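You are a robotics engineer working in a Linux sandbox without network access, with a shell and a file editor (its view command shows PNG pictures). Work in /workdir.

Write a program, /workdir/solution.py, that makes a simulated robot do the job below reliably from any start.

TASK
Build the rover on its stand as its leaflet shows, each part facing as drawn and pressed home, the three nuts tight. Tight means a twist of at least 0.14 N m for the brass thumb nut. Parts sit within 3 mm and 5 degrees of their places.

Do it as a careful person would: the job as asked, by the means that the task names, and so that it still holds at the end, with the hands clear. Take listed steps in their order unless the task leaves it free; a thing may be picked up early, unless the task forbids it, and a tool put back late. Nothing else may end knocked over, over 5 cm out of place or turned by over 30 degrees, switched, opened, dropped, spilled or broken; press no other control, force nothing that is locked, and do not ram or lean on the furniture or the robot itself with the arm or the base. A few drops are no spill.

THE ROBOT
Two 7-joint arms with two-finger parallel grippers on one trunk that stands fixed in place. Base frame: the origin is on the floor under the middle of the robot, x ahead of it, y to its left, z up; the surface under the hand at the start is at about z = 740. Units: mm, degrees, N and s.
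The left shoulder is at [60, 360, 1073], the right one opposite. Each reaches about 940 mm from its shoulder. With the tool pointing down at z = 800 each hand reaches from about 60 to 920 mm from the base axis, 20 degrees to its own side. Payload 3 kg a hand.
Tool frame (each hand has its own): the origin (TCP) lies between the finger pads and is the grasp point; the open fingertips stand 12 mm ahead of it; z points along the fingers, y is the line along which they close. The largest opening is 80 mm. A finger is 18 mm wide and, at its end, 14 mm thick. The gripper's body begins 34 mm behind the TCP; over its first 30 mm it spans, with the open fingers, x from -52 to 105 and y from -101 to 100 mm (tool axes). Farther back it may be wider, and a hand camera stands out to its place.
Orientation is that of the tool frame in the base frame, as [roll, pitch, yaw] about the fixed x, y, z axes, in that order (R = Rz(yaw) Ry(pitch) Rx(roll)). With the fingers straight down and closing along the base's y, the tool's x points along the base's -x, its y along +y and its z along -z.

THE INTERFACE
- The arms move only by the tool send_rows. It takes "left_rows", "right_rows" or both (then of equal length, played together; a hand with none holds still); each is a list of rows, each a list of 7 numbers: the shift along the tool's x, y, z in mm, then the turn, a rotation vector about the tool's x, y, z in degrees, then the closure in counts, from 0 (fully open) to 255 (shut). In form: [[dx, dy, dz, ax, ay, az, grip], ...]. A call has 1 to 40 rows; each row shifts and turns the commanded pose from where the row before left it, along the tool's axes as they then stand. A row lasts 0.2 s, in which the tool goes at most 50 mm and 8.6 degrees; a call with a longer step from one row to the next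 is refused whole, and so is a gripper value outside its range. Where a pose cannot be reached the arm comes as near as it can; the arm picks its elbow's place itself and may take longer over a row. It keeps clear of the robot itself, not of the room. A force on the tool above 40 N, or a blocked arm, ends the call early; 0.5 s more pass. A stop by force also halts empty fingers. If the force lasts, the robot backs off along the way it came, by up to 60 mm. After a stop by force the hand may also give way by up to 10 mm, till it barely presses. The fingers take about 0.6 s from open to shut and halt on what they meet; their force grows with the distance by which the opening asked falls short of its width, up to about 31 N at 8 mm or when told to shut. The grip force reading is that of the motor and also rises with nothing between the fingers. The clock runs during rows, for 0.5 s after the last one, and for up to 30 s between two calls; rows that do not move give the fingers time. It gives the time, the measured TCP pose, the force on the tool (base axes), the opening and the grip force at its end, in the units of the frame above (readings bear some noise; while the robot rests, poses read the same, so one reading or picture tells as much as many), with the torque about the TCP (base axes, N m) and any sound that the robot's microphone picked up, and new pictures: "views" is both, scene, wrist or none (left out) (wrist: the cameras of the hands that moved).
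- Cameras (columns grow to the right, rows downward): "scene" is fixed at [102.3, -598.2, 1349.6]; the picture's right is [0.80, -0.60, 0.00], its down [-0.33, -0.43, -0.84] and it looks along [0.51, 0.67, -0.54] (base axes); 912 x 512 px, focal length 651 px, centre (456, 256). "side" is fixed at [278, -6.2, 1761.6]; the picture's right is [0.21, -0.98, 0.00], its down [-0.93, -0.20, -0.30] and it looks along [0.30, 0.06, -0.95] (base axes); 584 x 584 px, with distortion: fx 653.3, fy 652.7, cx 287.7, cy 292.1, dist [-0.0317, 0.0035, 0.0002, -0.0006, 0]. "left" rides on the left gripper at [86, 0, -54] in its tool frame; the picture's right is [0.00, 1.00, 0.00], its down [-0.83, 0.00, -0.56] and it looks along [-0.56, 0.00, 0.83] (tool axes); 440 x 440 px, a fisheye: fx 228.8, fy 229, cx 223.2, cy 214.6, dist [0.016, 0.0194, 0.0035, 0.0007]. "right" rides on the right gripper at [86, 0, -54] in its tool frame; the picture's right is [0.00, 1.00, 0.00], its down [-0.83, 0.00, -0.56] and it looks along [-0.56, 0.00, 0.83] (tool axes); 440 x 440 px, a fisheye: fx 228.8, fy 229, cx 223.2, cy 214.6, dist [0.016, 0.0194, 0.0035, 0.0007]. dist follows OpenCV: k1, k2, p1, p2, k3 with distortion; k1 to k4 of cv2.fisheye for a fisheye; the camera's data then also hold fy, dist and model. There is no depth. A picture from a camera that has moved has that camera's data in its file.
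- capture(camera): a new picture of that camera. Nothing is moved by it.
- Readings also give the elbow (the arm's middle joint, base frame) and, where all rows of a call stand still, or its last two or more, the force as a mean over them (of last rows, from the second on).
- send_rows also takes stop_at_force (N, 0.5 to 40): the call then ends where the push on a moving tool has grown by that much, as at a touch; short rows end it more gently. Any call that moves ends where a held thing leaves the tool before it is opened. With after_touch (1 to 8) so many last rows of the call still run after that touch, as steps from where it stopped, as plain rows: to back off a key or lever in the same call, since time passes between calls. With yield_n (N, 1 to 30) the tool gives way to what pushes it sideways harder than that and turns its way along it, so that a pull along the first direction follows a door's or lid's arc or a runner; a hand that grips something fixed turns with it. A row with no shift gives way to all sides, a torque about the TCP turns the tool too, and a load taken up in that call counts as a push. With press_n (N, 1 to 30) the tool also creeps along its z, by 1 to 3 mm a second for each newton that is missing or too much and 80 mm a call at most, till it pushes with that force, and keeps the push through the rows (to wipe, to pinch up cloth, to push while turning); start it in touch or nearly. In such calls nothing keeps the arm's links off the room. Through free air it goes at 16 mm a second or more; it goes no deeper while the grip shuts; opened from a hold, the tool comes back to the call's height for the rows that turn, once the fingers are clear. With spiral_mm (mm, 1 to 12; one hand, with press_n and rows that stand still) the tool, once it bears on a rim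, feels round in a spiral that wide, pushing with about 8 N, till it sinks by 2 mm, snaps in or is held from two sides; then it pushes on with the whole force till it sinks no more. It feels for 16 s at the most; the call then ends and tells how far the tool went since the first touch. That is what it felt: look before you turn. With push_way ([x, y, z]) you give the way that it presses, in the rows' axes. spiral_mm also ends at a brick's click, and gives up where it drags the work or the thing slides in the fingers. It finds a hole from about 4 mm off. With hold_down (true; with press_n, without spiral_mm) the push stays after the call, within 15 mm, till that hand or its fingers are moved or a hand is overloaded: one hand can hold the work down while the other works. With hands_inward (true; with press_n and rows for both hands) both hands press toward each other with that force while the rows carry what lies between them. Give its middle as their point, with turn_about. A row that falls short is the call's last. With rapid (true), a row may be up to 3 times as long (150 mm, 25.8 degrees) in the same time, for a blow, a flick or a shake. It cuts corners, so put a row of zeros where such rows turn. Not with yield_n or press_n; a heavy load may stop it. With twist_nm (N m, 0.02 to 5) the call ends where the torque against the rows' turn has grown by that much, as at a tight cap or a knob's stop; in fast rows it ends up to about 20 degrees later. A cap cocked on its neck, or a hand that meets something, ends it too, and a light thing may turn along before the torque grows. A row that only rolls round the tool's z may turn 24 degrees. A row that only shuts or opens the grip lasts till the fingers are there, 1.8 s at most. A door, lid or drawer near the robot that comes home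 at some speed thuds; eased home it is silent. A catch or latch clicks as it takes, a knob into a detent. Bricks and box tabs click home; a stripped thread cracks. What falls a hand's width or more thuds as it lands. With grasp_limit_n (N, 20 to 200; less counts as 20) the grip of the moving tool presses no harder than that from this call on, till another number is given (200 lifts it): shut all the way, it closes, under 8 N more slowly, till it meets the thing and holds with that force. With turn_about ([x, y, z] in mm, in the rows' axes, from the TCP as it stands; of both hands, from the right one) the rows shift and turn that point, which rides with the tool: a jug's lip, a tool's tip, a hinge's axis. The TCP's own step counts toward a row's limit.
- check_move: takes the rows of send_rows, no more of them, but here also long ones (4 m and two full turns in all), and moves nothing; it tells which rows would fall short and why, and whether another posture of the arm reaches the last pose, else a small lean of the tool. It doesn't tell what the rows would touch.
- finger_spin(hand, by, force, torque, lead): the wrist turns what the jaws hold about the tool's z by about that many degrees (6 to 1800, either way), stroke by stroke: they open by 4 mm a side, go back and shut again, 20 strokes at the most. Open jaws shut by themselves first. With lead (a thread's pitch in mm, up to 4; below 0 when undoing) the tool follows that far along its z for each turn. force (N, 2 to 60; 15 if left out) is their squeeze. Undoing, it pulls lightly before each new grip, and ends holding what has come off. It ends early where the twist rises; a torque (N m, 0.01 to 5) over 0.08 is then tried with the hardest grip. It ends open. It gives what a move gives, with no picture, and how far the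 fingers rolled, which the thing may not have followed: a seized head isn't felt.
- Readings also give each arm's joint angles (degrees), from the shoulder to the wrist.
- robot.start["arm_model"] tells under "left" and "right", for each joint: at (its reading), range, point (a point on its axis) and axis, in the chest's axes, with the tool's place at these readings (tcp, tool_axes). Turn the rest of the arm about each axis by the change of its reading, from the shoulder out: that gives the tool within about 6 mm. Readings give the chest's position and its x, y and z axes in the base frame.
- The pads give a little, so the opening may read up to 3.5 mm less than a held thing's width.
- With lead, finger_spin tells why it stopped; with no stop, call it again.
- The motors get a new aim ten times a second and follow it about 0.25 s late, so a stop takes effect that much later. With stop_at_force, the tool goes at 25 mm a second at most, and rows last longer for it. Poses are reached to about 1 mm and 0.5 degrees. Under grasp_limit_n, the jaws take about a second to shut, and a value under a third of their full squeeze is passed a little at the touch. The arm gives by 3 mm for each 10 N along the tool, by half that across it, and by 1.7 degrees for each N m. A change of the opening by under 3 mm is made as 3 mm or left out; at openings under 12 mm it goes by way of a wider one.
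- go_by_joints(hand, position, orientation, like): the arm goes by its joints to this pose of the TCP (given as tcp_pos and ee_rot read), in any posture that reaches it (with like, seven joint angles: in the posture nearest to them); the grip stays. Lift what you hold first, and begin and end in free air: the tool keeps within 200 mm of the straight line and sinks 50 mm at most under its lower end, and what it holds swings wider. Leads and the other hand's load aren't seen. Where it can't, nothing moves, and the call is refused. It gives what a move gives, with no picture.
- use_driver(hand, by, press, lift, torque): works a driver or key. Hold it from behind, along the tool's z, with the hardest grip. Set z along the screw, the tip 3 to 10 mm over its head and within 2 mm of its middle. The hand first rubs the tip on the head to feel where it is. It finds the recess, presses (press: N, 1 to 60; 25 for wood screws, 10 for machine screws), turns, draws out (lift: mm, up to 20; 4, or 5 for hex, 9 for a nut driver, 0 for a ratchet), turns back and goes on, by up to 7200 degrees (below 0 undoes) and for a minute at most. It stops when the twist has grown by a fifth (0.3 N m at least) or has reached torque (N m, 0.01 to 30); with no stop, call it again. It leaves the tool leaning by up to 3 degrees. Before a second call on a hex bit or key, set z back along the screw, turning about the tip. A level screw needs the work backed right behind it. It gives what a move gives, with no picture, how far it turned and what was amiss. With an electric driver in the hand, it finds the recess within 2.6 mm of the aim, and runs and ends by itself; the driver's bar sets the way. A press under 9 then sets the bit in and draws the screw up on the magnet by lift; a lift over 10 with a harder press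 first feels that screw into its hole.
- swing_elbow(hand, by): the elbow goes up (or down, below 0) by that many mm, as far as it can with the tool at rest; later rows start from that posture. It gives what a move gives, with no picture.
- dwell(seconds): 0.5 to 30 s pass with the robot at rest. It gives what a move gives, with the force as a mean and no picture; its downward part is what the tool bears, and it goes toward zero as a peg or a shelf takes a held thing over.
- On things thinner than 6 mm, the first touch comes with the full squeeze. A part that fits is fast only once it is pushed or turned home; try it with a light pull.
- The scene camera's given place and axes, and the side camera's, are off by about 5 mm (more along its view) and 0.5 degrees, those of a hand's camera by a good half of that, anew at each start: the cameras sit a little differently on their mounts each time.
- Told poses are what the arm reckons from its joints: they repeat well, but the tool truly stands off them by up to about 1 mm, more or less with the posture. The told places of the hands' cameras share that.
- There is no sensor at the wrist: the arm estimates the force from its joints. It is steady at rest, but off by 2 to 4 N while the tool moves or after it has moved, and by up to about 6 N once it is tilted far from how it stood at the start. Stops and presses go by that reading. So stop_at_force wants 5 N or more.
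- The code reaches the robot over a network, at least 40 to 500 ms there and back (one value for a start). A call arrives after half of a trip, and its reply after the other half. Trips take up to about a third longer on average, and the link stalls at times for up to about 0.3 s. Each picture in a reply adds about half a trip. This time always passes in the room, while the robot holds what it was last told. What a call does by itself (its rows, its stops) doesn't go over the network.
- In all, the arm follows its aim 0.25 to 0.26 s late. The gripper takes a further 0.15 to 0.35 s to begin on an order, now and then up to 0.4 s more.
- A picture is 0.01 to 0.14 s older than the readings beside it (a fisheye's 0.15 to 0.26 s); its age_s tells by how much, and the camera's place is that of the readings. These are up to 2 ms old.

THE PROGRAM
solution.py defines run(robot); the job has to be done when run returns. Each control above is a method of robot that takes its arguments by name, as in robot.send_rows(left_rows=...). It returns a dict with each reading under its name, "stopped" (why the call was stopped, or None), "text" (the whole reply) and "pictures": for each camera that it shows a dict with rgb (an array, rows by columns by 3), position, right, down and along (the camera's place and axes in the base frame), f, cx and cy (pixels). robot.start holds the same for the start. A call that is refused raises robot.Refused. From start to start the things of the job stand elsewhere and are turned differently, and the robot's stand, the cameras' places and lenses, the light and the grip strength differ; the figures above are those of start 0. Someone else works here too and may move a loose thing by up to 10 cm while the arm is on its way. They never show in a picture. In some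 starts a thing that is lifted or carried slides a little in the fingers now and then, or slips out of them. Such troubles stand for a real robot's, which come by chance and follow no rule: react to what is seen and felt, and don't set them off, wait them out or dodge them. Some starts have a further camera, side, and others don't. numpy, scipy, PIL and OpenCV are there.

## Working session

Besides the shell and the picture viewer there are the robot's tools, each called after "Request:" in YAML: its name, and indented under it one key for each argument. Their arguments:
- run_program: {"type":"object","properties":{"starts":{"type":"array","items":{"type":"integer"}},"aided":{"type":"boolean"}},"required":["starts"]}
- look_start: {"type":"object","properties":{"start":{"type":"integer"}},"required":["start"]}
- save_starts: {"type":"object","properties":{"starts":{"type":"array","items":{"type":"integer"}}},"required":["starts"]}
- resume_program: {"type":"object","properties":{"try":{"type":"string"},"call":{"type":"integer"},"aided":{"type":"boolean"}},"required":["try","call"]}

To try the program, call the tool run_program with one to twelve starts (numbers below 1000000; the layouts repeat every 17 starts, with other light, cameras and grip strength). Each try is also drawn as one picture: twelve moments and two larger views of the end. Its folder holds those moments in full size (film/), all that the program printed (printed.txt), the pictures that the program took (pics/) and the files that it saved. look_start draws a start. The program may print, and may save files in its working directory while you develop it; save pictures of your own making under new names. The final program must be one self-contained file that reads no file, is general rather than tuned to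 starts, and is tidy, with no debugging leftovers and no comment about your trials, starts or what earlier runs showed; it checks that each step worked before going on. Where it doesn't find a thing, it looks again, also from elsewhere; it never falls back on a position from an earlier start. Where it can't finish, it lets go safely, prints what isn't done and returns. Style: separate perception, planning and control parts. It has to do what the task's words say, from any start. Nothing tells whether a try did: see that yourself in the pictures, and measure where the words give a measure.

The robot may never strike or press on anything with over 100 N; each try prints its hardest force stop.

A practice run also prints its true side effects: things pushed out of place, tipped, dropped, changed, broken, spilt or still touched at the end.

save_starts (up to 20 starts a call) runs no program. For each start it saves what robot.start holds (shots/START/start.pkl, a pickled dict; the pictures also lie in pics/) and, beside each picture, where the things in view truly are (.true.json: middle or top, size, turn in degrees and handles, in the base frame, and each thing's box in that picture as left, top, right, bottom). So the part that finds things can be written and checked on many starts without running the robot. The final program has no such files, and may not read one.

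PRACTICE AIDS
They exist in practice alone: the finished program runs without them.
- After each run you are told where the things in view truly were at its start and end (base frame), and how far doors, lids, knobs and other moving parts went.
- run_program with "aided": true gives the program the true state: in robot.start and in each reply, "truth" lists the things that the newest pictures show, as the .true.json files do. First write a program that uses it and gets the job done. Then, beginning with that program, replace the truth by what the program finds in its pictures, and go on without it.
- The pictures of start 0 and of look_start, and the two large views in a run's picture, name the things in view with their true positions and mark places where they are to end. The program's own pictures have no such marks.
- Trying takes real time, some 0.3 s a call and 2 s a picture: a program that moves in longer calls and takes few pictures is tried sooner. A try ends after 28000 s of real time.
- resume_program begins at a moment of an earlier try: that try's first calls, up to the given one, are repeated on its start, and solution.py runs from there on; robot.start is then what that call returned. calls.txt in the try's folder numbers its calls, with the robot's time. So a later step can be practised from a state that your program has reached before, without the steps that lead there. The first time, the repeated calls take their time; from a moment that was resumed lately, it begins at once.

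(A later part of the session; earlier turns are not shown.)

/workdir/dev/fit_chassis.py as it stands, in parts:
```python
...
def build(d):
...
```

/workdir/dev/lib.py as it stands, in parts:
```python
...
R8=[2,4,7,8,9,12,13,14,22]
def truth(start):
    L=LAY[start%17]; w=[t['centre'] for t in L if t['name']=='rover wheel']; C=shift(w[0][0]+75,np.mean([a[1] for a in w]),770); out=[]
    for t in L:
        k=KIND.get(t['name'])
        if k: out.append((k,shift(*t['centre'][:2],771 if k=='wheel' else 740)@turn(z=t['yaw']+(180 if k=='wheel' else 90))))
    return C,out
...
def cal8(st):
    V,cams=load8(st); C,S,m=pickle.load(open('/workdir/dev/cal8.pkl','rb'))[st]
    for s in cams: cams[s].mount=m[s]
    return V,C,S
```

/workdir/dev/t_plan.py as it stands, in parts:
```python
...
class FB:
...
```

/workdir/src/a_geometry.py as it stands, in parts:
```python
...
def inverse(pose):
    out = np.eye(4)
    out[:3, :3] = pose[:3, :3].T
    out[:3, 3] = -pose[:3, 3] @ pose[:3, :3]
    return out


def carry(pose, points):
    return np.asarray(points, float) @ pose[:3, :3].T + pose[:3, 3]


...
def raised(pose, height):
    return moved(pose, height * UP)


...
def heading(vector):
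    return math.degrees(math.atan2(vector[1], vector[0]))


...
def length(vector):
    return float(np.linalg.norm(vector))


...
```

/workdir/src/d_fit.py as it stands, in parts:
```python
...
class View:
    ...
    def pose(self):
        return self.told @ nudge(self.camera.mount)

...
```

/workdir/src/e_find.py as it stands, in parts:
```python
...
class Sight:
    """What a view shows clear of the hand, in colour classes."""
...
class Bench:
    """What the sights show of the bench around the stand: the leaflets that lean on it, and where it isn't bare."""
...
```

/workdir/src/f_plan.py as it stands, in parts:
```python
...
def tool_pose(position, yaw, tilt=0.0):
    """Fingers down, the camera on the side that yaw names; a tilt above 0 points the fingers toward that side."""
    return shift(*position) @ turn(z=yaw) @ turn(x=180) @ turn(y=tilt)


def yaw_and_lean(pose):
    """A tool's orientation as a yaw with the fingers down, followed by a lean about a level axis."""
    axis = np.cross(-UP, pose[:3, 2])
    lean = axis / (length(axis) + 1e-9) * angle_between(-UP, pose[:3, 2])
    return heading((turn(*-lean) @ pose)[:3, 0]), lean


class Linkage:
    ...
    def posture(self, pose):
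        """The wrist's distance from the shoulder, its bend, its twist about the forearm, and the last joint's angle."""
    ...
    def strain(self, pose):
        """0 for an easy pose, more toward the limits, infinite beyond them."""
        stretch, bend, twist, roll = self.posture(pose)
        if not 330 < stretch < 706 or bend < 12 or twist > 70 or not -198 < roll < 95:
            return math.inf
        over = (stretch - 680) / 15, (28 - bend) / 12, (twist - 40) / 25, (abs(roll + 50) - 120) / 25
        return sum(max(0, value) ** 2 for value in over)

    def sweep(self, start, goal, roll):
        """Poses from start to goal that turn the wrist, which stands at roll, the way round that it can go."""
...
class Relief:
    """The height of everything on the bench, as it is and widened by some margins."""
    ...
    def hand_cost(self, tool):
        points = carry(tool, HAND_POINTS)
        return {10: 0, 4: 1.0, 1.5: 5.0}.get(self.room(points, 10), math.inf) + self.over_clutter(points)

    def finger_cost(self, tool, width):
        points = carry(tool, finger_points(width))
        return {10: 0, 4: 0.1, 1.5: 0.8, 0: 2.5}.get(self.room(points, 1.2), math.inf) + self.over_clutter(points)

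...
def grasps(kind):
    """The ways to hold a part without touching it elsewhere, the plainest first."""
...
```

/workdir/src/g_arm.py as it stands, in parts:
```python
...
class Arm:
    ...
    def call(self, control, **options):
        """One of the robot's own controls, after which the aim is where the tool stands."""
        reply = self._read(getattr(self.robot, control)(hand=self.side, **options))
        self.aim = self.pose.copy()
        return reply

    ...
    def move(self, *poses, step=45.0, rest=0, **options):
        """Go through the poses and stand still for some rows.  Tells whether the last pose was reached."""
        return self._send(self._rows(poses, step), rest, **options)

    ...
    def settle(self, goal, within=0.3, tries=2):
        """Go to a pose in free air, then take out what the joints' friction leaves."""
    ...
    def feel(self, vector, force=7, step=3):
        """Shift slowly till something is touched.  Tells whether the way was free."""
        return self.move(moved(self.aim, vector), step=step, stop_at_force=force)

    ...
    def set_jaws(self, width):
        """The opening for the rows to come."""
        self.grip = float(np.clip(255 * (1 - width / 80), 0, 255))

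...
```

```bash
cd /workdir; cat > dev/t_seat.py <<'E'
exec(open('/workdir/dev/t_plan.py').read().split('for st in [int')[0])
st=int(sys.argv[1]); name=sys.argv[2]
C,T=truth(st); B=FB(C); fixed=[('chassis',C),('stand',C)]+[('cradle',p) for k,p in T if k=='wheel']
for step in STEPS:
    if step.name==name: break
    fixed.append((step.kind,C@step.seat))
R=Relief(B,fixed,np.zeros_like(B.covered))
for g in grasps(step.kind):
    tool=C@step.seat@g.pose
    print(f'cost {g.cost:.1f} tilt {g.tilt} yaw {yaw_and_lean(tool)[0]:.0f} w {g.width} tip z {carry(step.seat@g.pose,[0,0,12])[2]:.1f}','strain',[round(l.strain(tool),1) for l in LK.values()],'hand',R.hand_cost(tool),'fing',[R.finger_cost(tool,g.width+x) for x in(10,6,2.5)])
E
python3 dev/t_seat.py 0 'radio module' | head -50; grep -n "radio\|driver" runs/007_start0/solution.py | cut -c1-260
```

```text
cost 0.0 tilt 0 yaw 90 w 33.7 tip z 34.8 strain [0, inf] hand 0 fing [0.1, 0.1, 0.8]
cost 0.0 tilt 0 yaw -90 w 33.7 tip z 34.8 strain [inf, 0] hand 0 fing [0.1, 0.1, 0.8]
cost 0.1 tilt 6 yaw 90 w 33.7 tip z 34.8 strain [0, inf] hand 0 fing [0.1, 0.1, 0.8]
cost 0.1 tilt -6 yaw 90 w 33.7 tip z 34.8 strain [0, inf] hand 0 fing [0.1, 0.1, 0.8]
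cost 0.1 tilt 6 yaw -90 w 33.7 tip z 34.8 strain [inf, 0] hand 0 fing [0.1, 0.1, 0.8]
cost 0.1 tilt -6 yaw -90 w 33.7 tip z 34.8 strain [inf, 0] hand 0 fing [0.1, 0.1, 0.8]
cost 0.3 tilt 12 yaw 90 w 33.7 tip z 34.9 strain [0.0, inf] hand 0 fing [0.1, 0.1, 0.8]
cost 0.3 tilt -12 yaw 90 w 33.7 tip z 34.9 strain [0, inf] hand 0 fing [0.1, 0.1, 0.8]
cost 0.3 tilt 12 yaw -90 w 33.7 tip z 34.9 strain [inf, 0] hand 0 fing [0.1, 0.1, 0.8]
cost 0.3 tilt -12 yaw -90 w 33.7 tip z 34.9 strain [inf, 0] hand 0 fing [0.1, 0.1, 0.8]
cost 0.5 tilt 0 yaw 90 w 33.7 tip z 36.8 strain [0, inf] hand 0 fing [0.1, 0.1, 0.8]
cost 0.5 tilt 0 yaw -90 w 33.7 tip z 36.8 strain [inf, 0] hand 0 fing [0.1, 0.1, 0.8]
cost 0.6 tilt 6 yaw 90 w 33.7 tip z 36.8 strain [0, inf] hand 0 fing [0.1, 0.1, 0.8]
cost 0.6 tilt -6 yaw 90 w 33.7 tip z 36.8 strain [0, inf] hand 0 fing [0.1, 0.1, 0.8]
cost 0.6 tilt 6 yaw -90 w 33.7 tip z 36.8 strain [inf, 0] hand 0 fing [0.1, 0.1, 0.8]
cost 0.6 tilt -6 yaw -90 w 33.7 tip z 36.8 strain [inf, 0] hand 0 fing [0.1, 0.1, 0.8]
cost 0.7 tilt 18 yaw 90 w 33.7 tip z 35.0 strain [0.8, inf] hand 0 fing [0.1, 0.1, 0.8]
cost 0.7 tilt -18 yaw 90 w 33.7 tip z 35.0 strain [0, inf] hand 1.0 fing [0.1, 0.1, 0.8]
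cost 0.7 tilt 18 yaw -90 w 33.7 tip z 35.0 strain [inf, 0.5] hand 0 fing [0.1, 0.1, 0.8]
cost 0.7 tilt -18 yaw -90 w 33.7 tip z 35.0 strain [inf, 0] hand 0 fing [0.1, 0.1, 0.8]
cost 0.8 tilt 0 yaw 0 w 21.8 tip z 34.8 strain [0, 0] hand 0 fing [2.5, 2.5, 2.5]
cost 0.8 tilt 0 yaw 180 w 21.8 tip z 34.8 strain [0, 0] hand 0 fing [2.5, 2.5, 2.5]
cost 0.8 tilt 12 yaw 90 w 33.7 tip z 36.9 strain [0.0, inf] hand 0 fing [0.1, 0.1, 0.8]
cost 0.8 tilt -12 yaw 90 w 33.7 tip z 36.9 strain [0, inf] hand 0 fing [0.1, 0.1, 0.8]
cost 0.8 tilt 12 yaw -90 w 33.7 tip z 36.9 strain [inf, 0] hand 0 fing [0.1, 0.1, 0.8]
cost 0.8 tilt -12 yaw -90 w 33.7 tip z 36.9 strain [inf, 0] hand 0 fing [0.1, 0.1, 0.8]
cost 0.9 tilt 6 yaw 0 w 21.8 tip z 34.8 strain [0, 0] hand 0 fing [inf, inf, inf]
cost 0.9 tilt -6 yaw -0 w 21.8 tip z 34.8 strain [0.0, 0] hand 0 fing [inf, inf, inf]
cost 0.9 tilt 6 yaw 180 w 21.8 tip z 34.8 strain [0.0, 0] hand 0 fing [inf, inf, inf]
cost 0.9 tilt -6 yaw 180 w 21.8 tip z 34.8 strain [0, 0] hand 0 fing [inf, inf, inf]
cost 1.1 tilt 24 yaw 90 w 33.7 tip z 35.2 strain [inf, 0.7] hand 0 fing [0.1, 0.1, 0.8]
cost 1.1 tilt -24 yaw 90 w 33.7 tip z 35.2 strain [0, inf] hand 1.0 fing [0.1, 0.1, 0.8]
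cost 1.1 tilt 24 yaw -90 w 33.7 tip z 35.2 strain [0.7, 2.4] hand 1.0 fing [0.1, 0.1, 0.8]
cost 1.1 tilt -24 yaw -90 w 33.7 tip z 35.2 strain [inf, 0] hand 0 fing [0.1, 0.1, 0.8]
cost 1.1 tilt 12 yaw 0 w 21.8 tip z 34.9 strain [0, 0] hand 0 fing [inf, inf, inf]
cost 1.1 tilt -12 yaw -0 w 21.8 tip z 34.9 strain [1.9, 1.4] hand 0 fing [inf, inf, inf]
cost 1.1 tilt 12 yaw 180 w 21.8 tip z 34.9 strain [1.9, 1.4] hand 0 fing [inf, inf, inf]
cost 1.1 tilt -12 yaw 180 w 21.8 tip z 34.9 strain [0, 0] hand 0 fing [inf, inf, inf]
cost 1.2 tilt 18 yaw 90 w 33.7 tip z 36.9 strain [0.8, inf] hand 0 fing [0.1, 0.1, 0.8]
cost 1.2 tilt -18 yaw 90 w 33.7 tip z 36.9 strain [0, inf] hand 1.0 fing [0.1, 0.1, 0.8]
cost 1.2 tilt 18 yaw -90 w 33.7 tip z 36.9 strain [inf, 0.5] hand 0 fing [0.1, 0.1, 0.8]
cost 1.2 tilt -18 yaw -90 w 33.7 tip z 36.9 strain [inf, 0] hand 0 fing [0.1, 0.1, 0.8]
cost 1.3 tilt 0 yaw 0 w 21.8 tip z 36.8 strain [0, 0] hand 0 fing [2.5, 2.5, 2.5]
cost 1.3 tilt 0 yaw 180 w 21.8 tip z 36.8 strain [0, 0] hand 0 fing [2.5, 2.5, 2.5]
cost 1.4 tilt 6 yaw 0 w 21.8 tip z 36.8 strain [0, 0] hand 0 fing [inf, inf, inf]
cost 1.4 tilt -6 yaw -0 w 21.8 tip z 36.8 strain [0.0, 0] hand 0 fing [inf, inf, inf]
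cost 1.4 tilt 6 yaw 180 w 21.8 tip z 36.8 strain [0.0, 0] hand 0 fing [inf, inf, inf]
cost 1.4 tilt -6 yaw 180 w 21.8 tip z 36.8 strain [0, 0] hand 0 fing [inf, inf, inf]
cost 1.5 tilt 18 yaw 0 w 21.8 tip z 35.0 strain [0.0, 0.0] hand 0 fing [inf, inf, inf]
cost 1.5 tilt -18 yaw -0 w 21.8 tip z 35.0 strain [inf, inf] hand 0 fing [inf, inf, inf]
20:('driver','right',P(757,-258,-6),DK@shift(12,33,2.2),(0,0),4,90,33.7,6.3),
21:('radio','right',P(574,-77,205),DK@shift(12,-33,2.2),(0,0),4,90,33.7,6.3)]Exception ignored on flushing sys.stdout:
BrokenPipeError: [Errno 32] Broken pipe
```

View /workdir/runs/007_start0/film.png

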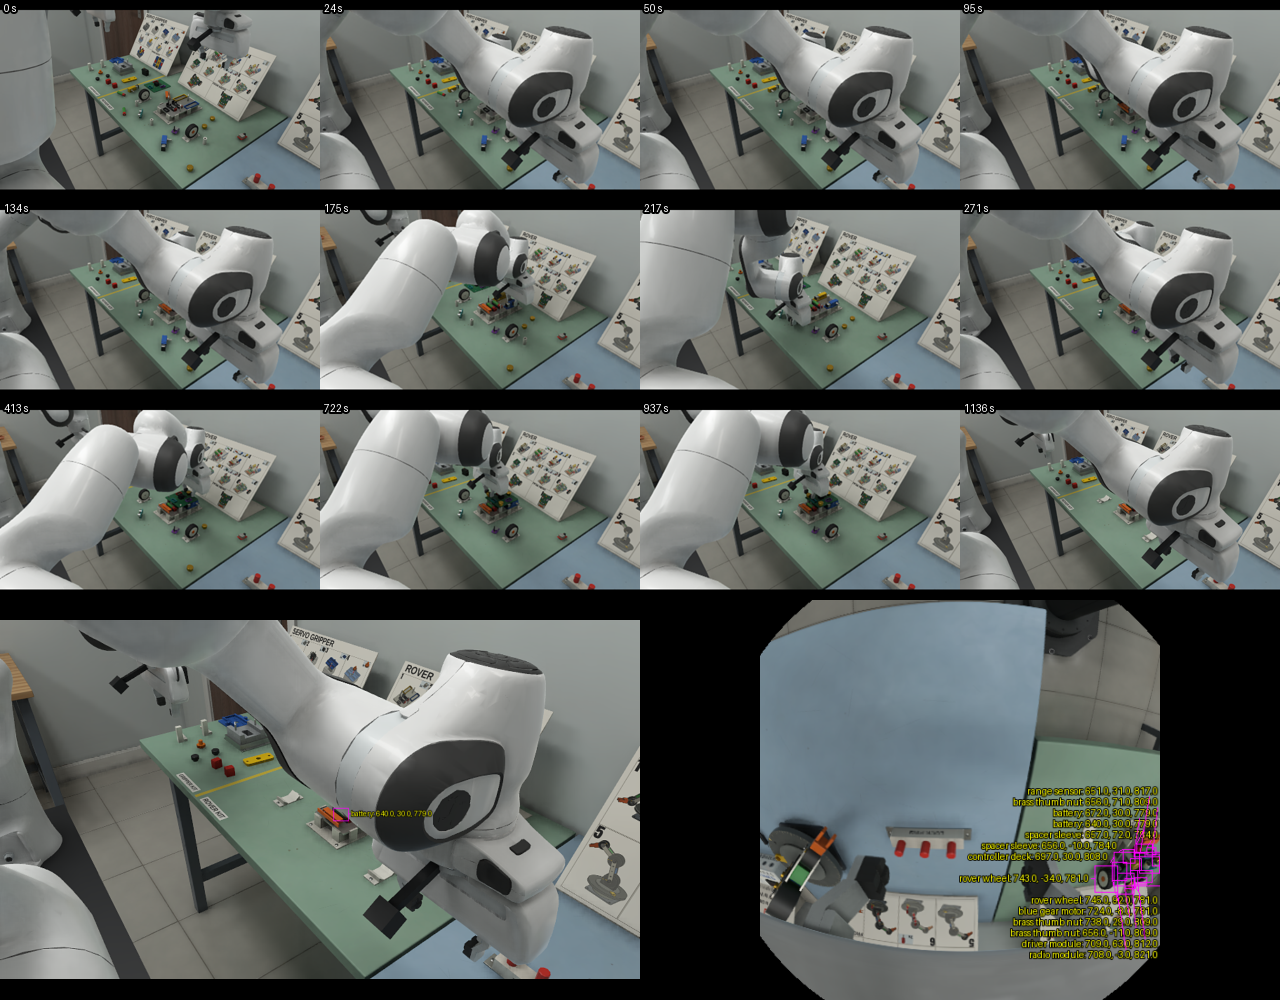

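```bash
cd /workdir; cat > dev/t_pick.py <<'E'
exec(open('/workdir/dev/t_plan.py').read().split('for st in [int')[0])
st=int(sys.argv[1]); kind=sys.argv[2]
C,T=truth(st); B=FB(C); fixed=[('chassis',C),('stand',C)]+[('cradle',p) for k,p in T if k=='wheel']
if st in R8:
    V,C,S=cal8(st); B=Bench([Sight(v) for v in V if not v.label.startswith('close') and v.label!='cal3'],C[:3,3])
for step in STEPS:
    if step.kind==kind: break
    fixed.append((step.kind,C@step.seat)); T.pop([k for k,_ in T].index(step.kind)) if step.kind!='bumper' else 0
k,p=T.pop([k for k,_ in T].index(kind)); print(p[:2,3]-C[:2,3],heading(p[:3,0]),[(k,(q-p)[:2,3].round().tolist()) for k,q in T if length(q[:2,3]-p[:2,3])<130])
R=Relief(B,fixed+T,np.zeros_like(B.covered))
for g in grasps(step.kind):
    tool=p@g.pose; s=[round(l.strain(tool),1) for l in LK.values()]
    if min(s)<99 and g.cost<float(sys.argv[3]): print(f'cost {g.cost:.1f} tilt {g.tilt} yaw {yaw_and_lean(tool)[0]:.0f} w {g.width} tip z {carry(g.pose,[0,0,12])[2]:.1f}','strain',s,'hand',R.hand_cost(tool),'fing',[R.finger_cost(tool,g.width+x) for x in(16,10,6)])
E
python3 dev/t_pick.py 0 radio 1.3; python3 dev/t_pick.py 2 driver 5;  python3 dev/t_pick.py 9 'yellow motor' 5
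```

```text
[-107. -107.] -155.00000000000003 [('wheel', [32.0, -58.0])]
cost 0.0 tilt 0 yaw -65 w 33.7 tip z 4.2 strain [inf, 0.0] hand inf fing [0, 0, 0]
cost 0.0 tilt 0 yaw 115 w 33.7 tip z 4.2 strain [0, 0.9] hand inf fing [0, 0, 0]
cost 0.1 tilt 6 yaw -65 w 33.7 tip z 4.2 strain [inf, 0.0] hand inf fing [0, 0, 0]
cost 0.1 tilt -6 yaw -65 w 33.7 tip z 4.2 strain [inf, 0.0] hand inf fing [0, 0, 0]
cost 0.1 tilt 6 yaw 115 w 33.7 tip z 4.2 strain [0, 0.2] hand inf fing [0, 0, 0]
cost 0.1 tilt -6 yaw 115 w 33.7 tip z 4.2 strain [0, inf] hand inf fing [0, 0, 0]
cost 0.3 tilt 12 yaw -65 w 33.7 tip z 4.3 strain [inf, 0] hand inf fing [0, 0, 0]
cost 0.3 tilt -12 yaw -65 w 33.7 tip z 4.3 strain [inf, 0] hand inf fing [0, 0, 0]
cost 0.3 tilt 12 yaw 115 w 33.7 tip z 4.3 strain [0, 0.0] hand inf fing [0, 0, 0]
cost 0.3 tilt -12 yaw 115 w 33.7 tip z 4.3 strain [0.4, inf] hand inf fing [0, 0, 0]
cost 0.5 tilt 0 yaw -65 w 33.7 tip z 6.2 strain [inf, 0.0] hand inf fing [0, 0, 0]
cost 0.5 tilt 0 yaw 115 w 33.7 tip z 6.2 strain [0, 0.9] hand inf fing [0, 0, 0]
cost 0.6 tilt 6 yaw -65 w 33.7 tip z 6.2 strain [inf, 0.0] hand inf fing [0, 0, 0]
cost 0.6 tilt -6 yaw -65 w 33.7 tip z 6.2 strain [inf, 0.0] hand inf fing [0, 0, 0]
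cost 0.6 tilt 6 yaw 115 w 33.7 tip z 6.2 strain [0, 0.2] hand inf fing [0, 0, 0]
cost 0.6 tilt -6 yaw 115 w 33.7 tip z 6.2 strain [0, inf] hand inf fing [0, 0, 0]
cost 0.7 tilt 18 yaw -65 w 33.7 tip z 4.4 strain [inf, 0] hand inf fing [0, 0, 0]
cost 0.7 tilt -18 yaw -65 w 33.7 tip z 4.4 strain [inf, 0] hand inf fing [0, 0, 0]
cost 0.7 tilt 18 yaw 115 w 33.7 tip z 4.4 strain [0, 0] hand inf fing [0, 0, 0]
cost 0.7 tilt -18 yaw 115 w 33.7 tip z 4.4 strain [1.5, inf] hand inf fing [0, 0, 0]
cost 0.8 tilt 0 yaw -155 w 21.8 tip z 4.2 strain [0, 0.0] hand inf fing [0.8, 0.1, 0.1]
cost 0.8 tilt 0 yaw 25 w 21.8 tip z 4.2 strain [0, 0.1] hand inf fing [0.8, 0.1, 0.1]
cost 0.8 tilt 12 yaw -65 w 33.7 tip z 6.3 strain [inf, 0] hand inf fing [0, 0, 0]
cost 0.8 tilt -12 yaw -65 w 33.7 tip z 6.3 strain [inf, 0] hand inf fing [0, 0, 0]
cost 0.8 tilt 12 yaw 115 w 33.7 tip z 6.3 strain [0, 0.0] hand inf fing [0, 0, 0]
cost 0.8 tilt -12 yaw 115 w 33.7 tip z 6.3 strain [0.4, inf] hand inf fing [0, 0, 0]
cost 0.9 tilt 6 yaw -155 w 21.8 tip z 4.2 strain [0, 0] hand inf fing [0.1, 0.1, 0.1]
cost 0.9 tilt -6 yaw -155 w 21.8 tip z 4.2 strain [0.0, 1.0] hand inf fing [0.8, 0.1, 0.1]
cost 0.9 tilt 6 yaw 25 w 21.8 tip z 4.2 strain [0, 1.1] hand inf fing [0.8, 0.1, 0.1]
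cost 0.9 tilt -6 yaw 25 w 21.8 tip z 4.2 strain [0, 0.1] hand inf fing [0.1, 0.1, 0.1]
cost 1.1 tilt 24 yaw -65 w 33.7 tip z 4.6 strain [inf, 0] hand inf fing [2.5, 2.5, 2.5]
cost 1.1 tilt -24 yaw -65 w 33.7 tip z 4.6 strain [inf, 0.0] hand inf fing [2.5, 2.5, 2.5]
cost 1.1 tilt 24 yaw 115 w 33.7 tip z 4.6 strain [0.0, 0.0] hand inf fing [2.5, 2.5, 2.5]
cost 1.1 tilt 12 yaw -155 w 21.8 tip z 4.3 strain [0, 0] hand inf fing [0.1, 0.1, 0]
cost 1.1 tilt -12 yaw -155 w 21.8 tip z 4.3 strain [0.3, inf] hand inf fing [0.8, 0.1, 0.1]
cost 1.1 tilt 12 yaw 25 w 21.8 tip z 4.3 strain [0, inf] hand inf fing [0.8, 0.1, 0.1]
cost 1.1 tilt -12 yaw 25 w 21.8 tip z 4.3 strain [0, 0.1] hand inf fing [0.1, 0.1, 0]
cost 1.2 tilt 18 yaw -65 w 33.7 tip z 6.3 strain [inf, 0] hand inf fing [0, 0, 0]
cost 1.2 tilt -18 yaw -65 w 33.7 tip z 6.3 strain [inf, 0] hand inf fing [0, 0, 0]
cost 1.2 tilt 18 yaw 115 w 33.7 tip z 6.3 strain [0, 0] hand inf fing [0, 0, 0]
cost 1.2 tilt -18 yaw 115 w 33.7 tip z 6.3 strain [1.5, inf] hand inf fing [0, 0, 0]
[  89.91 -102.59] -166.00000000000003 []
cost 1.9 tilt -24 yaw -166 w 21.8 tip z 4.6 strain [inf, 0.8] hand inf fing [inf, inf, 2.5]
cost 1.9 tilt 24 yaw 14 w 21.8 tip z 4.6 strain [inf, 0.8] hand inf fing [inf, inf, 2.5]
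cost 2.0 tilt -18 yaw -166 w 21.8 tip z 6.3 strain [inf, 2.9] hand inf fing [inf, 2.5, 0.8]
cost 2.0 tilt 18 yaw 14 w 21.8 tip z 6.3 strain [inf, 3.0] hand inf fing [inf, 2.5, 0.8]
cost 2.4 tilt -24 yaw -166 w 21.8 tip z 6.4 strain [inf, 0.7] hand inf fing [inf, 2.5, 0.8]
cost 2.4 tilt 24 yaw 14 w 21.8 tip z 6.4 strain [inf, 0.7] hand inf fing [inf, 2.5, 0.8]
cost 2.4 tilt 30 yaw 14 w 21.8 tip z 4.8 strain [inf, 1.1] hand inf fing [inf, 2.5, 2.5]
cost 2.9 tilt 30 yaw 14 w 21.8 tip z 6.5 strain [inf, 1.1] hand inf fing [inf, 2.5, 0.8]
[ 46.96 149.73] 102.0 [('wheel', [-122.0, 15.0]), ('nut', [-89.0, -54.0]), ('driver', [51.0, 13.0])]
cost 0.1 tilt -6 yaw 102 w 19 tip z 8.0 strain [1.8, inf] hand inf fing [0.1, 0, 0]
cost 0.3 tilt -12 yaw 102 w 19 tip z 8.1 strain [0.8, inf] hand inf fing [0.1, 0, 0]
cost 0.6 tilt -6 yaw 102 w 19 tip z 10.5 strain [1.7, inf] hand inf fing [0.1, 0, 0]
cost 0.7 tilt -18 yaw 102 w 19 tip z 8.3 strain [0.3, inf] hand inf fing [0.1, 0, 0]
cost 0.8 tilt -12 yaw 102 w 19 tip z 10.6 strain [0.7, inf] hand inf fing [0.1, 0, 0]
cost 1.1 tilt -24 yaw 102 w 19 tip z 8.5 strain [0.1, inf] hand inf fing [0.1, 0, 0]
cost 1.1 tilt 24 yaw -78 w 19 tip z 8.5 strain [0.8, inf] hand inf fing [0.1, 0, 0]
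cost 1.2 tilt -18 yaw 102 w 19 tip z 10.7 strain [0.2, inf] hand inf fing [0.1, 0, 0]
cost 1.6 tilt -24 yaw 102 w 19 tip z 10.8 strain [0.0, inf] hand inf fing [0.1, 0, 0]
cost 1.6 tilt 24 yaw -78 w 19 tip z 10.8 strain [0.7, inf] hand inf fing [0.1, 0, 0]
cost 1.6 tilt 30 yaw -78 w 19 tip z 8.8 strain [0.3, inf] hand inf fing [0.1, 0, 0]
cost 2.1 tilt 30 yaw -78 w 19 tip z 11.0 strain [0.3, inf] hand inf fing [0.1, 0, 0]
cost 2.5 tilt 38 yaw -78 w 19 tip z 9.3 strain [0.3, inf] hand inf fing [0.1, 0, 0]
cost 3.0 tilt 38 yaw -78 w 19 tip z 11.2 strain [0.3, inf] hand inf fing [0.1, 0, 0]
cost 3.6 tilt 46 yaw -78 w 19 tip z 9.8 strain [0.7, inf] hand inf fing [0.1, 0, 0]
cost 4.1 tilt 46 yaw -78 w 19 tip z 11.6 strain [0.7, inf] hand inf fing [0.1, 0, 0]
```

```bash
cd /workdir; cat > dev/build.py <<'E'
"""python3 dev/build.py final | dev [extra.py]"""
import sys,glob,re
mode=sys.argv[1]
parts=[open(f).read().strip('\n') for f in sorted(glob.glob('/workdir/src/[a-i]_*.py'))]
text='\n\n\n'.join(parts)+'\n'
if mode=='final':
    text=''.join(l for l in text.splitlines(True) if not l.rstrip().endswith('#dev'))
else:
    text+='\n\n'+open('/workdir/src/z_dev.py').read()
    for f in sys.argv[2:]: text+='\n\n'+open(f).read()
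open('/workdir/solution.py','w').write(text)
compile(text,'solution.py','exec'); print(len(text.splitlines()),'lines')
E
cat > src/z_dev.py <<'E'
import os, pickle, re, time
np.set_printoptions(suppress=True, linewidth=220, precision=1)
START = int((re.findall(r'start(\d+)', os.getcwd()) or [0])[-1])
_LOG = [None, 0, 0.0]
def log(*a):
    if _LOG[0] is None: _LOG[0] = open('log.txt', 'a')
    print(f'[{_LOG[1]} t={_LOG[2]:.0f}]', *[f'{x:.2f}' if isinstance(x, float) else x for x in a], file=_LOG[0], flush=True)
def log_call(arm, n, options, distance, angle):
    _LOG[1] += 1; _LOG[2] = arm.reply['t']
    heard = re.findall('heard.*', arm.reply['text'])
    opts = {k: v for k, v in options.items() if k != 'push_way'}
    log('   .', arm.side[0], f'n={n}', opts or '', arm.pose[:3, 3], f'yaw={yaw_and_lean(arm.pose)[0]:.0f} err={distance:.1f}/{angle:.1f} w={arm.width}', 'F', arm.force,
        'T', arm.torque.round(2).tolist(), 'q', np.round(arm.joints).astype(int), (arm.reply['stopped'] or '')[:130], *heard)
E
cat > dev/x_probe.py <<'E'
def run(robot):
    a=Arm(robot,'left'); r=Arm(robot,'right')
    r.move(*r.linkage.sweep(r.aim,tool_pose((330,-560,1020),165),r.joints[6]))
    def go(T,arm=a): return arm.move(*arm.linkage.sweep(arm.aim,T,arm.joints[6]),rest=1)
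    stud=np.array([738.8,30.05,807.8])
    if START==68:
        a.move(*a.linkage.sweep(a.aim,tool_pose((330,560,1020),195),a.joints[6]))
        for tilt in (0,20,30,38,46):
            for st in (690,700,704,707,710,713):
                x=700
                T=lambda x: tool_pose((x,-360,800),0,tilt)
                while r.linkage.posture(T(x))[0]<st: x+=.5
                rows=[[float(v) for v in six(inverse(r.aim)@T(x))]+[0]]
                print(tilt,st,x,np.round(r.linkage.posture(T(x))),robot.check_move(right_rows=rows)['text'][:150].replace('\n',' '))
        for tilt,st in ((0,696),(0,702),(0,706),(0,709),(25,700),(25,706),(25,709),(38,700),(46,700),(-20,704)):
            x=600; T=lambda x: tool_pose((x,-380,900),180,-tilt)
            while r.linkage.posture(T(x))[0]<st: x+=.5
            ok=go(T(x),r); r.move(rest=2); print(tilt,st,x,ok,np.round(r.linkage.posture(T(x))),six(inverse(T(x))@r.pose),r.joints,r.force)
        go(tool_pose((500,-380,1000),180),r)
        t=r.reply['t']; rep=r.call('go_by_joints',position=[450,-400,1000],orientation=[180,0,180],like=[0,0,0,120,0,64,0]); print(rep['text'][:400],rep['t']-t)
        return
    a.set_jaws(0)
    go(tool_pose((738,110,880),180))
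    ys={0:(-70,-103),17:(-85,-106),34:(-93,),51:(-99,)}[START]
    for y in ys:
        out=[]
        for x in (0,12,-12,18,-18,22,-22,26,-26,30,-30):
            T=tool_pose(stud+(x,-y,-34),180)
            a.move(raised(T,8)); a.settle(raised(T,4)); free=a.feel(-22*UP,5,1.5)
            out.append((x,None if free else round(T[2,3]-a.pose[2,3],1))); a.move(raised(a.aim,T[2,3]+8-a.aim[2,3]))
        print(y,out)
E
python3 dev/build.py dev dev/x_probe.py
```

```text
1275 lines
```

Request:
run_program:
  starts: [0,17,34,51,68]

```text
start 0: the program ran to its end; ended at 186 s after 133 calls; force stops 0; side effects: none; picture: runs/009_start0/film.png
truly, at the start (base frame, mm): controller deck middle [739.0, 272.0, 750.0], turned -91.0 degrees; spacer sleeve middle [620.0, -192.0, 754.0], turned -126.0 degrees; spacer sleeve middle [525.0, 17.0, 754.0], turned -173.0 degrees; spacer sleeve middle [548.0, 172.0, 754.0], turned 18.0 degrees; yellow gear motor middle [613.0, 308.0, 751.0], turned 98.0 degrees; rover wheel middle [606.0, 195.0, 771.0], turned 0.0 degrees; battery middle [539.0, 302.0, 747.0], turned -74.0 degrees; blue gear motor middle [493.0, -108.0, 751.0], turned -42.0 degrees; rover wheel middle [606.0, -135.0, 771.0], turned -180.0 degrees; battery middle [475.0, 159.0, 747.0], turned -117.0 degrees; brass thumb nut middle [751.0, -111.0, 748.0], turned -59.0 degrees; brass thumb nut middle [491.0, -251.0, 748.0], turned 114.0 degrees; brass thumb nut middle [685.0, -128.0, 748.0], turned -168.0 degrees; driver module middle [757.0, -258.0, 750.0], turned -96.0 degrees; radio module middle [574.0, -77.0, 760.0], turned 115.0 degrees; range sensor middle [518.0, 91.0, 754.0], turned -136.0 degrees
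truly, at the end (base frame, mm): controller deck middle [739.0, 272.0, 750.0], turned -91.0 degrees; spacer sleeve middle [620.0, -192.0, 754.0], turned -126.0 degrees; spacer sleeve middle [525.0, 17.0, 754.0], turned -173.0 degrees; spacer sleeve middle [548.0, 172.0, 754.0], turned 18.0 degrees; yellow gear motor middle [613.0, 308.0, 751.0], turned 98.0 degrees; rover wheel middle [606.0, 195.0, 771.0], turned 0.0 degrees; battery middle [539.0, 302.0, 747.0], turned -74.0 degrees; blue gear motor middle [493.0, -108.0, 751.0], turned -42.0 degrees; rover wheel middle [606.0, -135.0, 771.0], turned -180.0 degrees; battery middle [475.0, 159.0, 747.0], turned -117.0 degrees; brass thumb nut middle [751.0, -111.0, 748.0], turned -59.0 degrees; brass thumb nut middle [491.0, -251.0, 748.0], turned 114.0 degrees; brass thumb nut middle [685.0, -128.0, 748.0], turned -168.0 degrees; driver module middle [757.0, -258.0, 750.0], turned -96.0 degrees; radio module middle [574.0, -77.0, 760.0], turned 115.0 degrees; range sensor middle [518.0, 91.0, 754.0], turned -136.0 degrees
-70 [(0, np.float64(0.3)), (12, np.float64(0.6)), (-12, np.float64(0.5)), (18, np.float64(4.0)), (-18, np.float64(1.6)), (22, np.float64(14.0)), (-22, np.float64(13.4)), (26, np.float64(13.8)), (-26, np.float64(6.4)), (30, np.float64(13.2)), (-30, np.float64(5.9))]
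-103 [(0, None), (12, None), (-12, np.float64(4.7)), (18, None), (-18, np.float64(3.5)), (22, None), (-22, np.float64(3.6)), (26, None), (-26, np.float64(3.5)), (30, None), (-30, np.float64(3.5))]

start 17: the program ran to its end; ended at 226 s after 134 calls; force stops 0; side effects: none; picture: runs/009_start17/film.png
truly, at the start (base frame, mm): controller deck middle [739.0, 272.0, 750.0], turned -91.0 degrees; spacer sleeve middle [620.0, -192.0, 754.0], turned -126.0 degrees; spacer sleeve middle [525.0, 17.0, 754.0], turned -173.0 degrees; spacer sleeve middle [548.0, 172.0, 754.0], turned 18.0 degrees; yellow gear motor middle [613.0, 308.0, 751.0], turned 98.0 degrees; rover wheel middle [606.0, 195.0, 771.0], turned 0.0 degrees; battery middle [539.0, 302.0, 747.0], turned -74.0 degrees; blue gear motor middle [493.0, -108.0, 751.0], turned -42.0 degrees; rover wheel middle [606.0, -135.0, 771.0], turned -180.0 degrees; battery middle [475.0, 159.0, 747.0], turned -117.0 degrees; brass thumb nut middle [751.0, -111.0, 748.0], turned -59.0 degrees; brass thumb nut middle [491.0, -251.0, 748.0], turned 114.0 degrees; brass thumb nut middle [685.0, -128.0, 748.0], turned -168.0 degrees; driver module middle [757.0, -258.0, 750.0], turned -96.0 degrees; radio module middle [574.0, -77.0, 760.0], turned 115.0 degrees; range sensor middle [518.0, 91.0, 754.0], turned -136.0 degrees
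truly, at the end (base frame, mm): controller deck middle [739.0, 272.0, 750.0], turned -91.0 degrees; spacer sleeve middle [620.0, -192.0, 754.0], turned -126.0 degrees; spacer sleeve middle [525.0, 17.0, 754.0], turned -173.0 degrees; spacer sleeve middle [548.0, 172.0, 754.0], turned 18.0 degrees; yellow gear motor middle [613.0, 308.0, 751.0], turned 98.0 degrees; rover wheel middle [606.0, 195.0, 771.0], turned 0.0 degrees; battery middle [539.0, 302.0, 747.0], turned -74.0 degrees; blue gear motor middle [493.0, -108.0, 751.0], turned -42.0 degrees; rover wheel middle [606.0, -135.0, 771.0], turned -180.0 degrees; battery middle [475.0, 159.0, 747.0], turned -117.0 degrees; brass thumb nut middle [751.0, -111.0, 748.0], turned -59.0 degrees; brass thumb nut middle [491.0, -251.0, 748.0], turned 114.0 degrees; brass thumb nut middle [685.0, -128.0, 748.0], turned -168.0 degrees; driver module middle [757.0, -258.0, 750.0], turned -96.0 degrees; radio module middle [574.0, -77.0, 760.0], turned 115.0 degrees; range sensor middle [518.0, 91.0, 754.0], turned -136.0 degrees
-85 [(0, np.float64(1.4)), (12, np.float64(1.7)), (-12, np.float64(1.3)), (18, np.float64(5.5)), (-18, np.float64(1.3)), (22, None), (-22, np.float64(9.5)), (26, None), (-26, np.float64(5.1)), (30, None), (-30, np.float64(3.2))]
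-106 [(0, None), (12, None), (-12, np.float64(2.7)), (18, None), (-18, np.float64(0.3)), (22, None), (-22, np.float64(0.5)), (26, None), (-26, np.float64(0.2)), (30, None), (-30, np.float64(0.3))]

start 34: the program ran to its end; ended at 93 s after 68 calls; force stops 0; side effects: none; picture: runs/009_start34/film.png
truly, at the start (base frame, mm): controller deck middle [740.0, 272.0, 750.0], turned -91.0 degrees; spacer sleeve middle [620.0, -192.0, 754.0], turned -126.0 degrees; spacer sleeve middle [525.0, 17.0, 754.0], turned -173.0 degrees; spacer sleeve middle [548.0, 172.0, 754.0], turned 18.0 degrees; yellow gear motor middle [613.0, 308.0, 751.0], turned 98.0 degrees; rover wheel middle [606.0, 195.0, 771.0], turned 0.0 degrees; battery middle [539.0, 302.0, 747.0], turned -74.0 degrees; blue gear motor middle [493.0, -108.0, 751.0], turned -42.0 degrees; rover wheel middle [606.0, -135.0, 771.0], turned -180.0 degrees; battery middle [475.0, 159.0, 747.0], turned -117.0 degrees; brass thumb nut middle [751.0, -111.0, 748.0], turned -59.0 degrees; brass thumb nut middle [491.0, -251.0, 748.0], turned 114.0 degrees; brass thumb nut middle [685.0, -128.0, 748.0], turned -168.0 degrees; driver module middle [757.0, -258.0, 750.0], turned -96.0 degrees; radio module middle [574.0, -77.0, 760.0], turned 115.0 degrees; range sensor middle [518.0, 90.0, 754.0], turned -136.0 degrees
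truly, at the end (base frame, mm): controller deck middle [740.0, 272.0, 750.0], turned -91.0 degrees; spacer sleeve middle [620.0, -192.0, 754.0], turned -126.0 degrees; spacer sleeve middle [525.0, 17.0, 754.0], turned -173.0 degrees; spacer sleeve middle [548.0, 172.0, 754.0], turned 18.0 degrees; yellow gear motor middle [613.0, 308.0, 751.0], turned 98.0 degrees; rover wheel middle [606.0, 195.0, 771.0], turned 0.0 degrees; battery middle [539.0, 302.0, 747.0], turned -74.0 degrees; blue gear motor middle [493.0, -108.0, 751.0], turned -42.0 degrees; rover wheel middle [606.0, -135.0, 771.0], turned -180.0 degrees; battery middle [475.0, 159.0, 747.0], turned -117.0 degrees; brass thumb nut middle [751.0, -111.0, 748.0], turned -59.0 degrees; brass thumb nut middle [491.0, -251.0, 748.0], turned 114.0 degrees; brass thumb nut middle [685.0, -128.0, 748.0], turned -168.0 degrees; driver module middle [757.0, -258.0, 750.0], turned -96.0 degrees; radio module middle [574.0, -77.0, 760.0], turned 115.0 degrees; range sensor middle [518.0, 90.0, 754.0], turned -136.0 degrees
-93 [(0, np.float64(0.9)), (12, np.float64(1.6)), (-12, np.float64(1.6)), (18, np.float64(4.3)), (-18, np.float64(2.5)), (22, None), (-22, np.float64(3.4)), (26, None), (-26, np.float64(3.4)), (30, None), (-30, np.float64(3.5))]

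start 51: the program ran to its end; ended at 95 s after 68 calls; force stops 0; side effects: none; picture: runs/009_start51/film.png
truly, at the start (base frame, mm): controller deck middle [739.0, 272.0, 750.0], turned -91.0 degrees; spacer sleeve middle [620.0, -192.0, 754.0], turned -126.0 degrees; spacer sleeve middle [525.0, 17.0, 754.0], turned -173.0 degrees; spacer sleeve middle [548.0, 172.0, 754.0], turned 18.0 degrees; yellow gear motor middle [613.0, 308.0, 751.0], turned 98.0 degrees; rover wheel middle [606.0, 195.0, 771.0], turned 0.0 degrees; battery middle [539.0, 302.0, 747.0], turned -74.0 degrees; blue gear motor middle [493.0, -108.0, 751.0], turned -42.0 degrees; rover wheel middle [606.0, -135.0, 771.0], turned -180.0 degrees; battery middle [475.0, 159.0, 747.0], turned -117.0 degrees; brass thumb nut middle [751.0, -111.0, 748.0], turned -59.0 degrees; brass thumb nut middle [491.0, -251.0, 748.0], turned 114.0 degrees; brass thumb nut middle [685.0, -128.0, 748.0], turned -168.0 degrees; driver module middle [757.0, -258.0, 750.0], turned -96.0 degrees; radio module middle [574.0, -77.0, 760.0], turned 115.0 degrees; range sensor middle [518.0, 91.0, 754.0], turned -136.0 degrees
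truly, at the end (base frame, mm): controller deck middle [739.0, 272.0, 750.0], turned -91.0 degrees; spacer sleeve middle [620.0, -192.0, 754.0], turned -126.0 degrees; spacer sleeve middle [525.0, 17.0, 754.0], turned -173.0 degrees; spacer sleeve middle [548.0, 172.0, 754.0], turned 18.0 degrees; yellow gear motor middle [613.0, 308.0, 751.0], turned 98.0 degrees; rover wheel middle [606.0, 195.0, 771.0], turned 0.0 degrees; battery middle [539.0, 302.0, 747.0], turned -74.0 degrees; blue gear motor middle [493.0, -108.0, 751.0], turned -42.0 degrees; rover wheel middle [606.0, -135.0, 771.0], turned -180.0 degrees; battery middle [475.0, 159.0, 747.0], turned -117.0 degrees; brass thumb nut middle [751.0, -111.0, 748.0], turned -59.0 degrees; brass thumb nut middle [491.0, -251.0, 748.0], turned 114.0 degrees; brass thumb nut middle [685.0, -128.0, 748.0], turned -168.0 degrees; driver module middle [757.0, -258.0, 750.0], turned -96.0 degrees; radio module middle [574.0, -77.0, 760.0], turned 115.0 degrees; range sensor middle [518.0, 91.0, 754.0], turned -136.0 degrees
-99 [(0, np.float64(6.5)), (12, np.float64(7.1)), (-12, np.float64(3.8)), (18, None), (-18, np.float64(4.7)), (22, None), (-22, np.float64(3.4)), (26, None), (-26, np.float64(3.8)), (30, None), (-30, np.float64(3.2))]

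start 68: the program ran to its end; ended at 38 s after 54 calls; force stops 1, the hardest at 40 N; side effects: none; picture: runs/009_start68/film.png
truly, at the start (base frame, mm): controller deck middle [740.0, 272.0, 750.0], turned -91.0 degrees; spacer sleeve middle [620.0, -192.0, 754.0], turned -126.0 degrees; spacer sleeve middle [525.0, 17.0, 754.0], turned -173.0 degrees; spacer sleeve middle [548.0, 172.0, 754.0], turned 18.0 degrees; yellow gear motor middle [613.0, 308.0, 751.0], turned 98.0 degrees; rover wheel middle [606.0, 195.0, 771.0], turned 0.0 degrees; battery middle [539.0, 302.0, 747.0], turned -74.0 degrees; blue gear motor middle [493.0, -108.0, 751.0], turned -42.0 degrees; rover wheel middle [606.0, -135.0, 771.0], turned -180.0 degrees; battery middle [475.0, 159.0, 747.0], turned -117.0 degrees; brass thumb nut middle [751.0, -111.0, 748.0], turned -59.0 degrees; brass thumb nut middle [491.0, -251.0, 748.0], turned 114.0 degrees; brass thumb nut middle [685.0, -128.0, 748.0], turned -168.0 degrees; driver module middle [757.0, -258.0, 750.0], turned -96.0 degrees; radio module middle [574.0, -77.0, 760.0], turned 115.0 degrees; range sensor middle [518.0, 90.0, 754.0], turned -136.0 degrees
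truly, at the end (base frame, mm): controller deck middle [740.0, 272.0, 750.0], turned -91.0 degrees; spacer sleeve middle [620.0, -192.0, 754.0], turned -126.0 degrees; spacer sleeve middle [525.0, 17.0, 754.0], turned -173.0 degrees; spacer sleeve middle [548.0, 172.0, 754.0], turned 18.0 degrees; yellow gear motor middle [613.0, 308.0, 751.0], turned 98.0 degrees; rover wheel middle [606.0, 195.0, 771.0], turned 0.0 degrees; battery middle [539.0, 302.0, 747.0], turned -74.0 degrees; blue gear motor middle [493.0, -108.0, 751.0], turned -42.0 degrees; rover wheel middle [606.0, -135.0, 771.0], turned -180.0 degrees; battery middle [475.0, 159.0, 747.0], turned -117.0 degrees; brass thumb nut middle [751.0, -111.0, 748.0], turned -59.0 degrees; brass thumb nut middle [491.0, -251.0, 748.0], turned 114.0 degrees; brass thumb nut middle [685.0, -128.0, 748.0], turned -168.0 degrees; driver module middle [757.0, -258.0, 750.0], turned -96.0 degrees; radio module middle [574.0, -77.0, 760.0], turned 115.0 degrees; range sensor middle [518.0, 90.0, 754.0], turned -136.0 degrees

46 704 947.0 [ 704.    5.    0. -180.] right hand would fall short: row 1 (row 1: joint 7 at its end (1 is at the shoulder); short by 31.0 mm and 8.0 degrees; another posture of the arm rea
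46 707 950.5 [ 707.    7.    0. -180.] right hand would fall short: row 1 (row 1: joint 7 at its end (1 is at the shoulder); short by 33.0 mm and 8.0 degrees; another posture of the arm rea
46 710 953.5 [ 710.    8.    0. -180.] right hand would fall short: row 1 (row 1: joint 7 at its end (1 is at the shoulder); short by 35.0 mm and 8.0 degrees; another posture of the arm rea
46 713 956.5 [ 713.    9.    0. -180.] right hand would fall short: row 1 (row 1: joint 7 at its end (1 is at the shoulder); short by 37.0 mm and 9.0 degrees; another posture of the arm rea
0 696 843.0 True [696.  67.   0.  -1.] [-0.1  0.5  0.3  0.  -0.1  0.2] [7.0, 57.4, -15.3, 56.2, 13.9, 67.8, -6.5] [0.  2.2 0.8]
0 702 849.0 True [702.  69.   0.  -1.] [ 0.2  0.1  0.7  0.  -0.1  0.2] [6.3, 59.6, -15.1, 52.2, 13.8, 69.5, -6.1] [-0.2  2.1  1. ]
0 706 853.0 True [706.  71.   0.  -1.] [ 0.6  0.5  0.8  0.  -0.1  0.2] [5.9, 61.0, -14.9, 49.5, 13.8, 70.7, -5.9] [0.1 2.8 0.5]
0 709 856.0 True [709.  72.   0.  -1.] [ 0.5  0.6  0.2  0.  -0.1  0.2] [5.5, 62.4, -14.8, 46.8, 13.8, 71.9, -5.6] [-0.4  2.4  0. ]
25 700 926.5 True [700.  39.   1.  -2.] [ 0.2  0.1 -0.5  0.1  0.2  0.2] [5.9, 63.3, -13.3, 53.2, 16.8, 40.1, -8.0] [-1.4 -0.2 -2.1]
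25 706 932.5 True [706.  41.   1.  -2.] [-1.  -0.3 -2.9  0.6  0.   0.4] [5.5, 65.6, -13.7, 48.8, 16.3, 41.9, -6.8] [-4.8 -0.7  1.5]
25 709 935.5 True [709.  42.   1.  -2.] [-1.6 -1.  -4.1  0.9 -0.1  0.4] [5.3, 66.7, -13.9, 46.6, 16.0, 42.9, -6.4] [-6.4 -1.5  3.8]
38 700 953.5 False [700.  23.   2.  -3.] [-4.8 -2.3 -8.2  1.4 -0.8  0.2] [5.9, 65.4, -12.4, 54.7, 18.5, 22.4, -9.4] [-12.4  -1.6   8.6]
46 700 963.5 False [700.  12.   4.  -4.] [  1.   -2.2 -14.2   1.9   5.3   0.4] [6.3, 65.0, -12.5, 56.5, 18.9, 19.1, -9.3] [-5.3  0.4 -0.2]
-20 704 774.0 True [704.  91.   0.  -1.] [-0.1 -1.6  0.1  0.   0.3 -0.7] [5.2, 59.5, -13.9, 49.2, 10.5, 92.6, -6.1] [0.  2.2 0. ]
t: 38.1
left_tcp_pos: [329.5, 559.8, 1020.3]
left_ee_rot: [180.0, 0.0, -164.9]
left_ft_force: [-0.3, 0.0, -0.5]
left_torque: [0.09, -0.11, -0.03]
left_gripper_width: 80.1
left_gripper_force: 0.0
left_joint angles: [-18.9, -36.8, -18.0, 159.7, -12.9, 56.4, -11.2]
left_elbow: [-67.7, 342.9, 1373.2]
right_tcp_pos: [450.6, -399.9, 999.8]
right_ee_rot: [180.0, 0.1, -179.7]
right_ft_force: [-0.7, 0.9, - 2.1000000000000014
```

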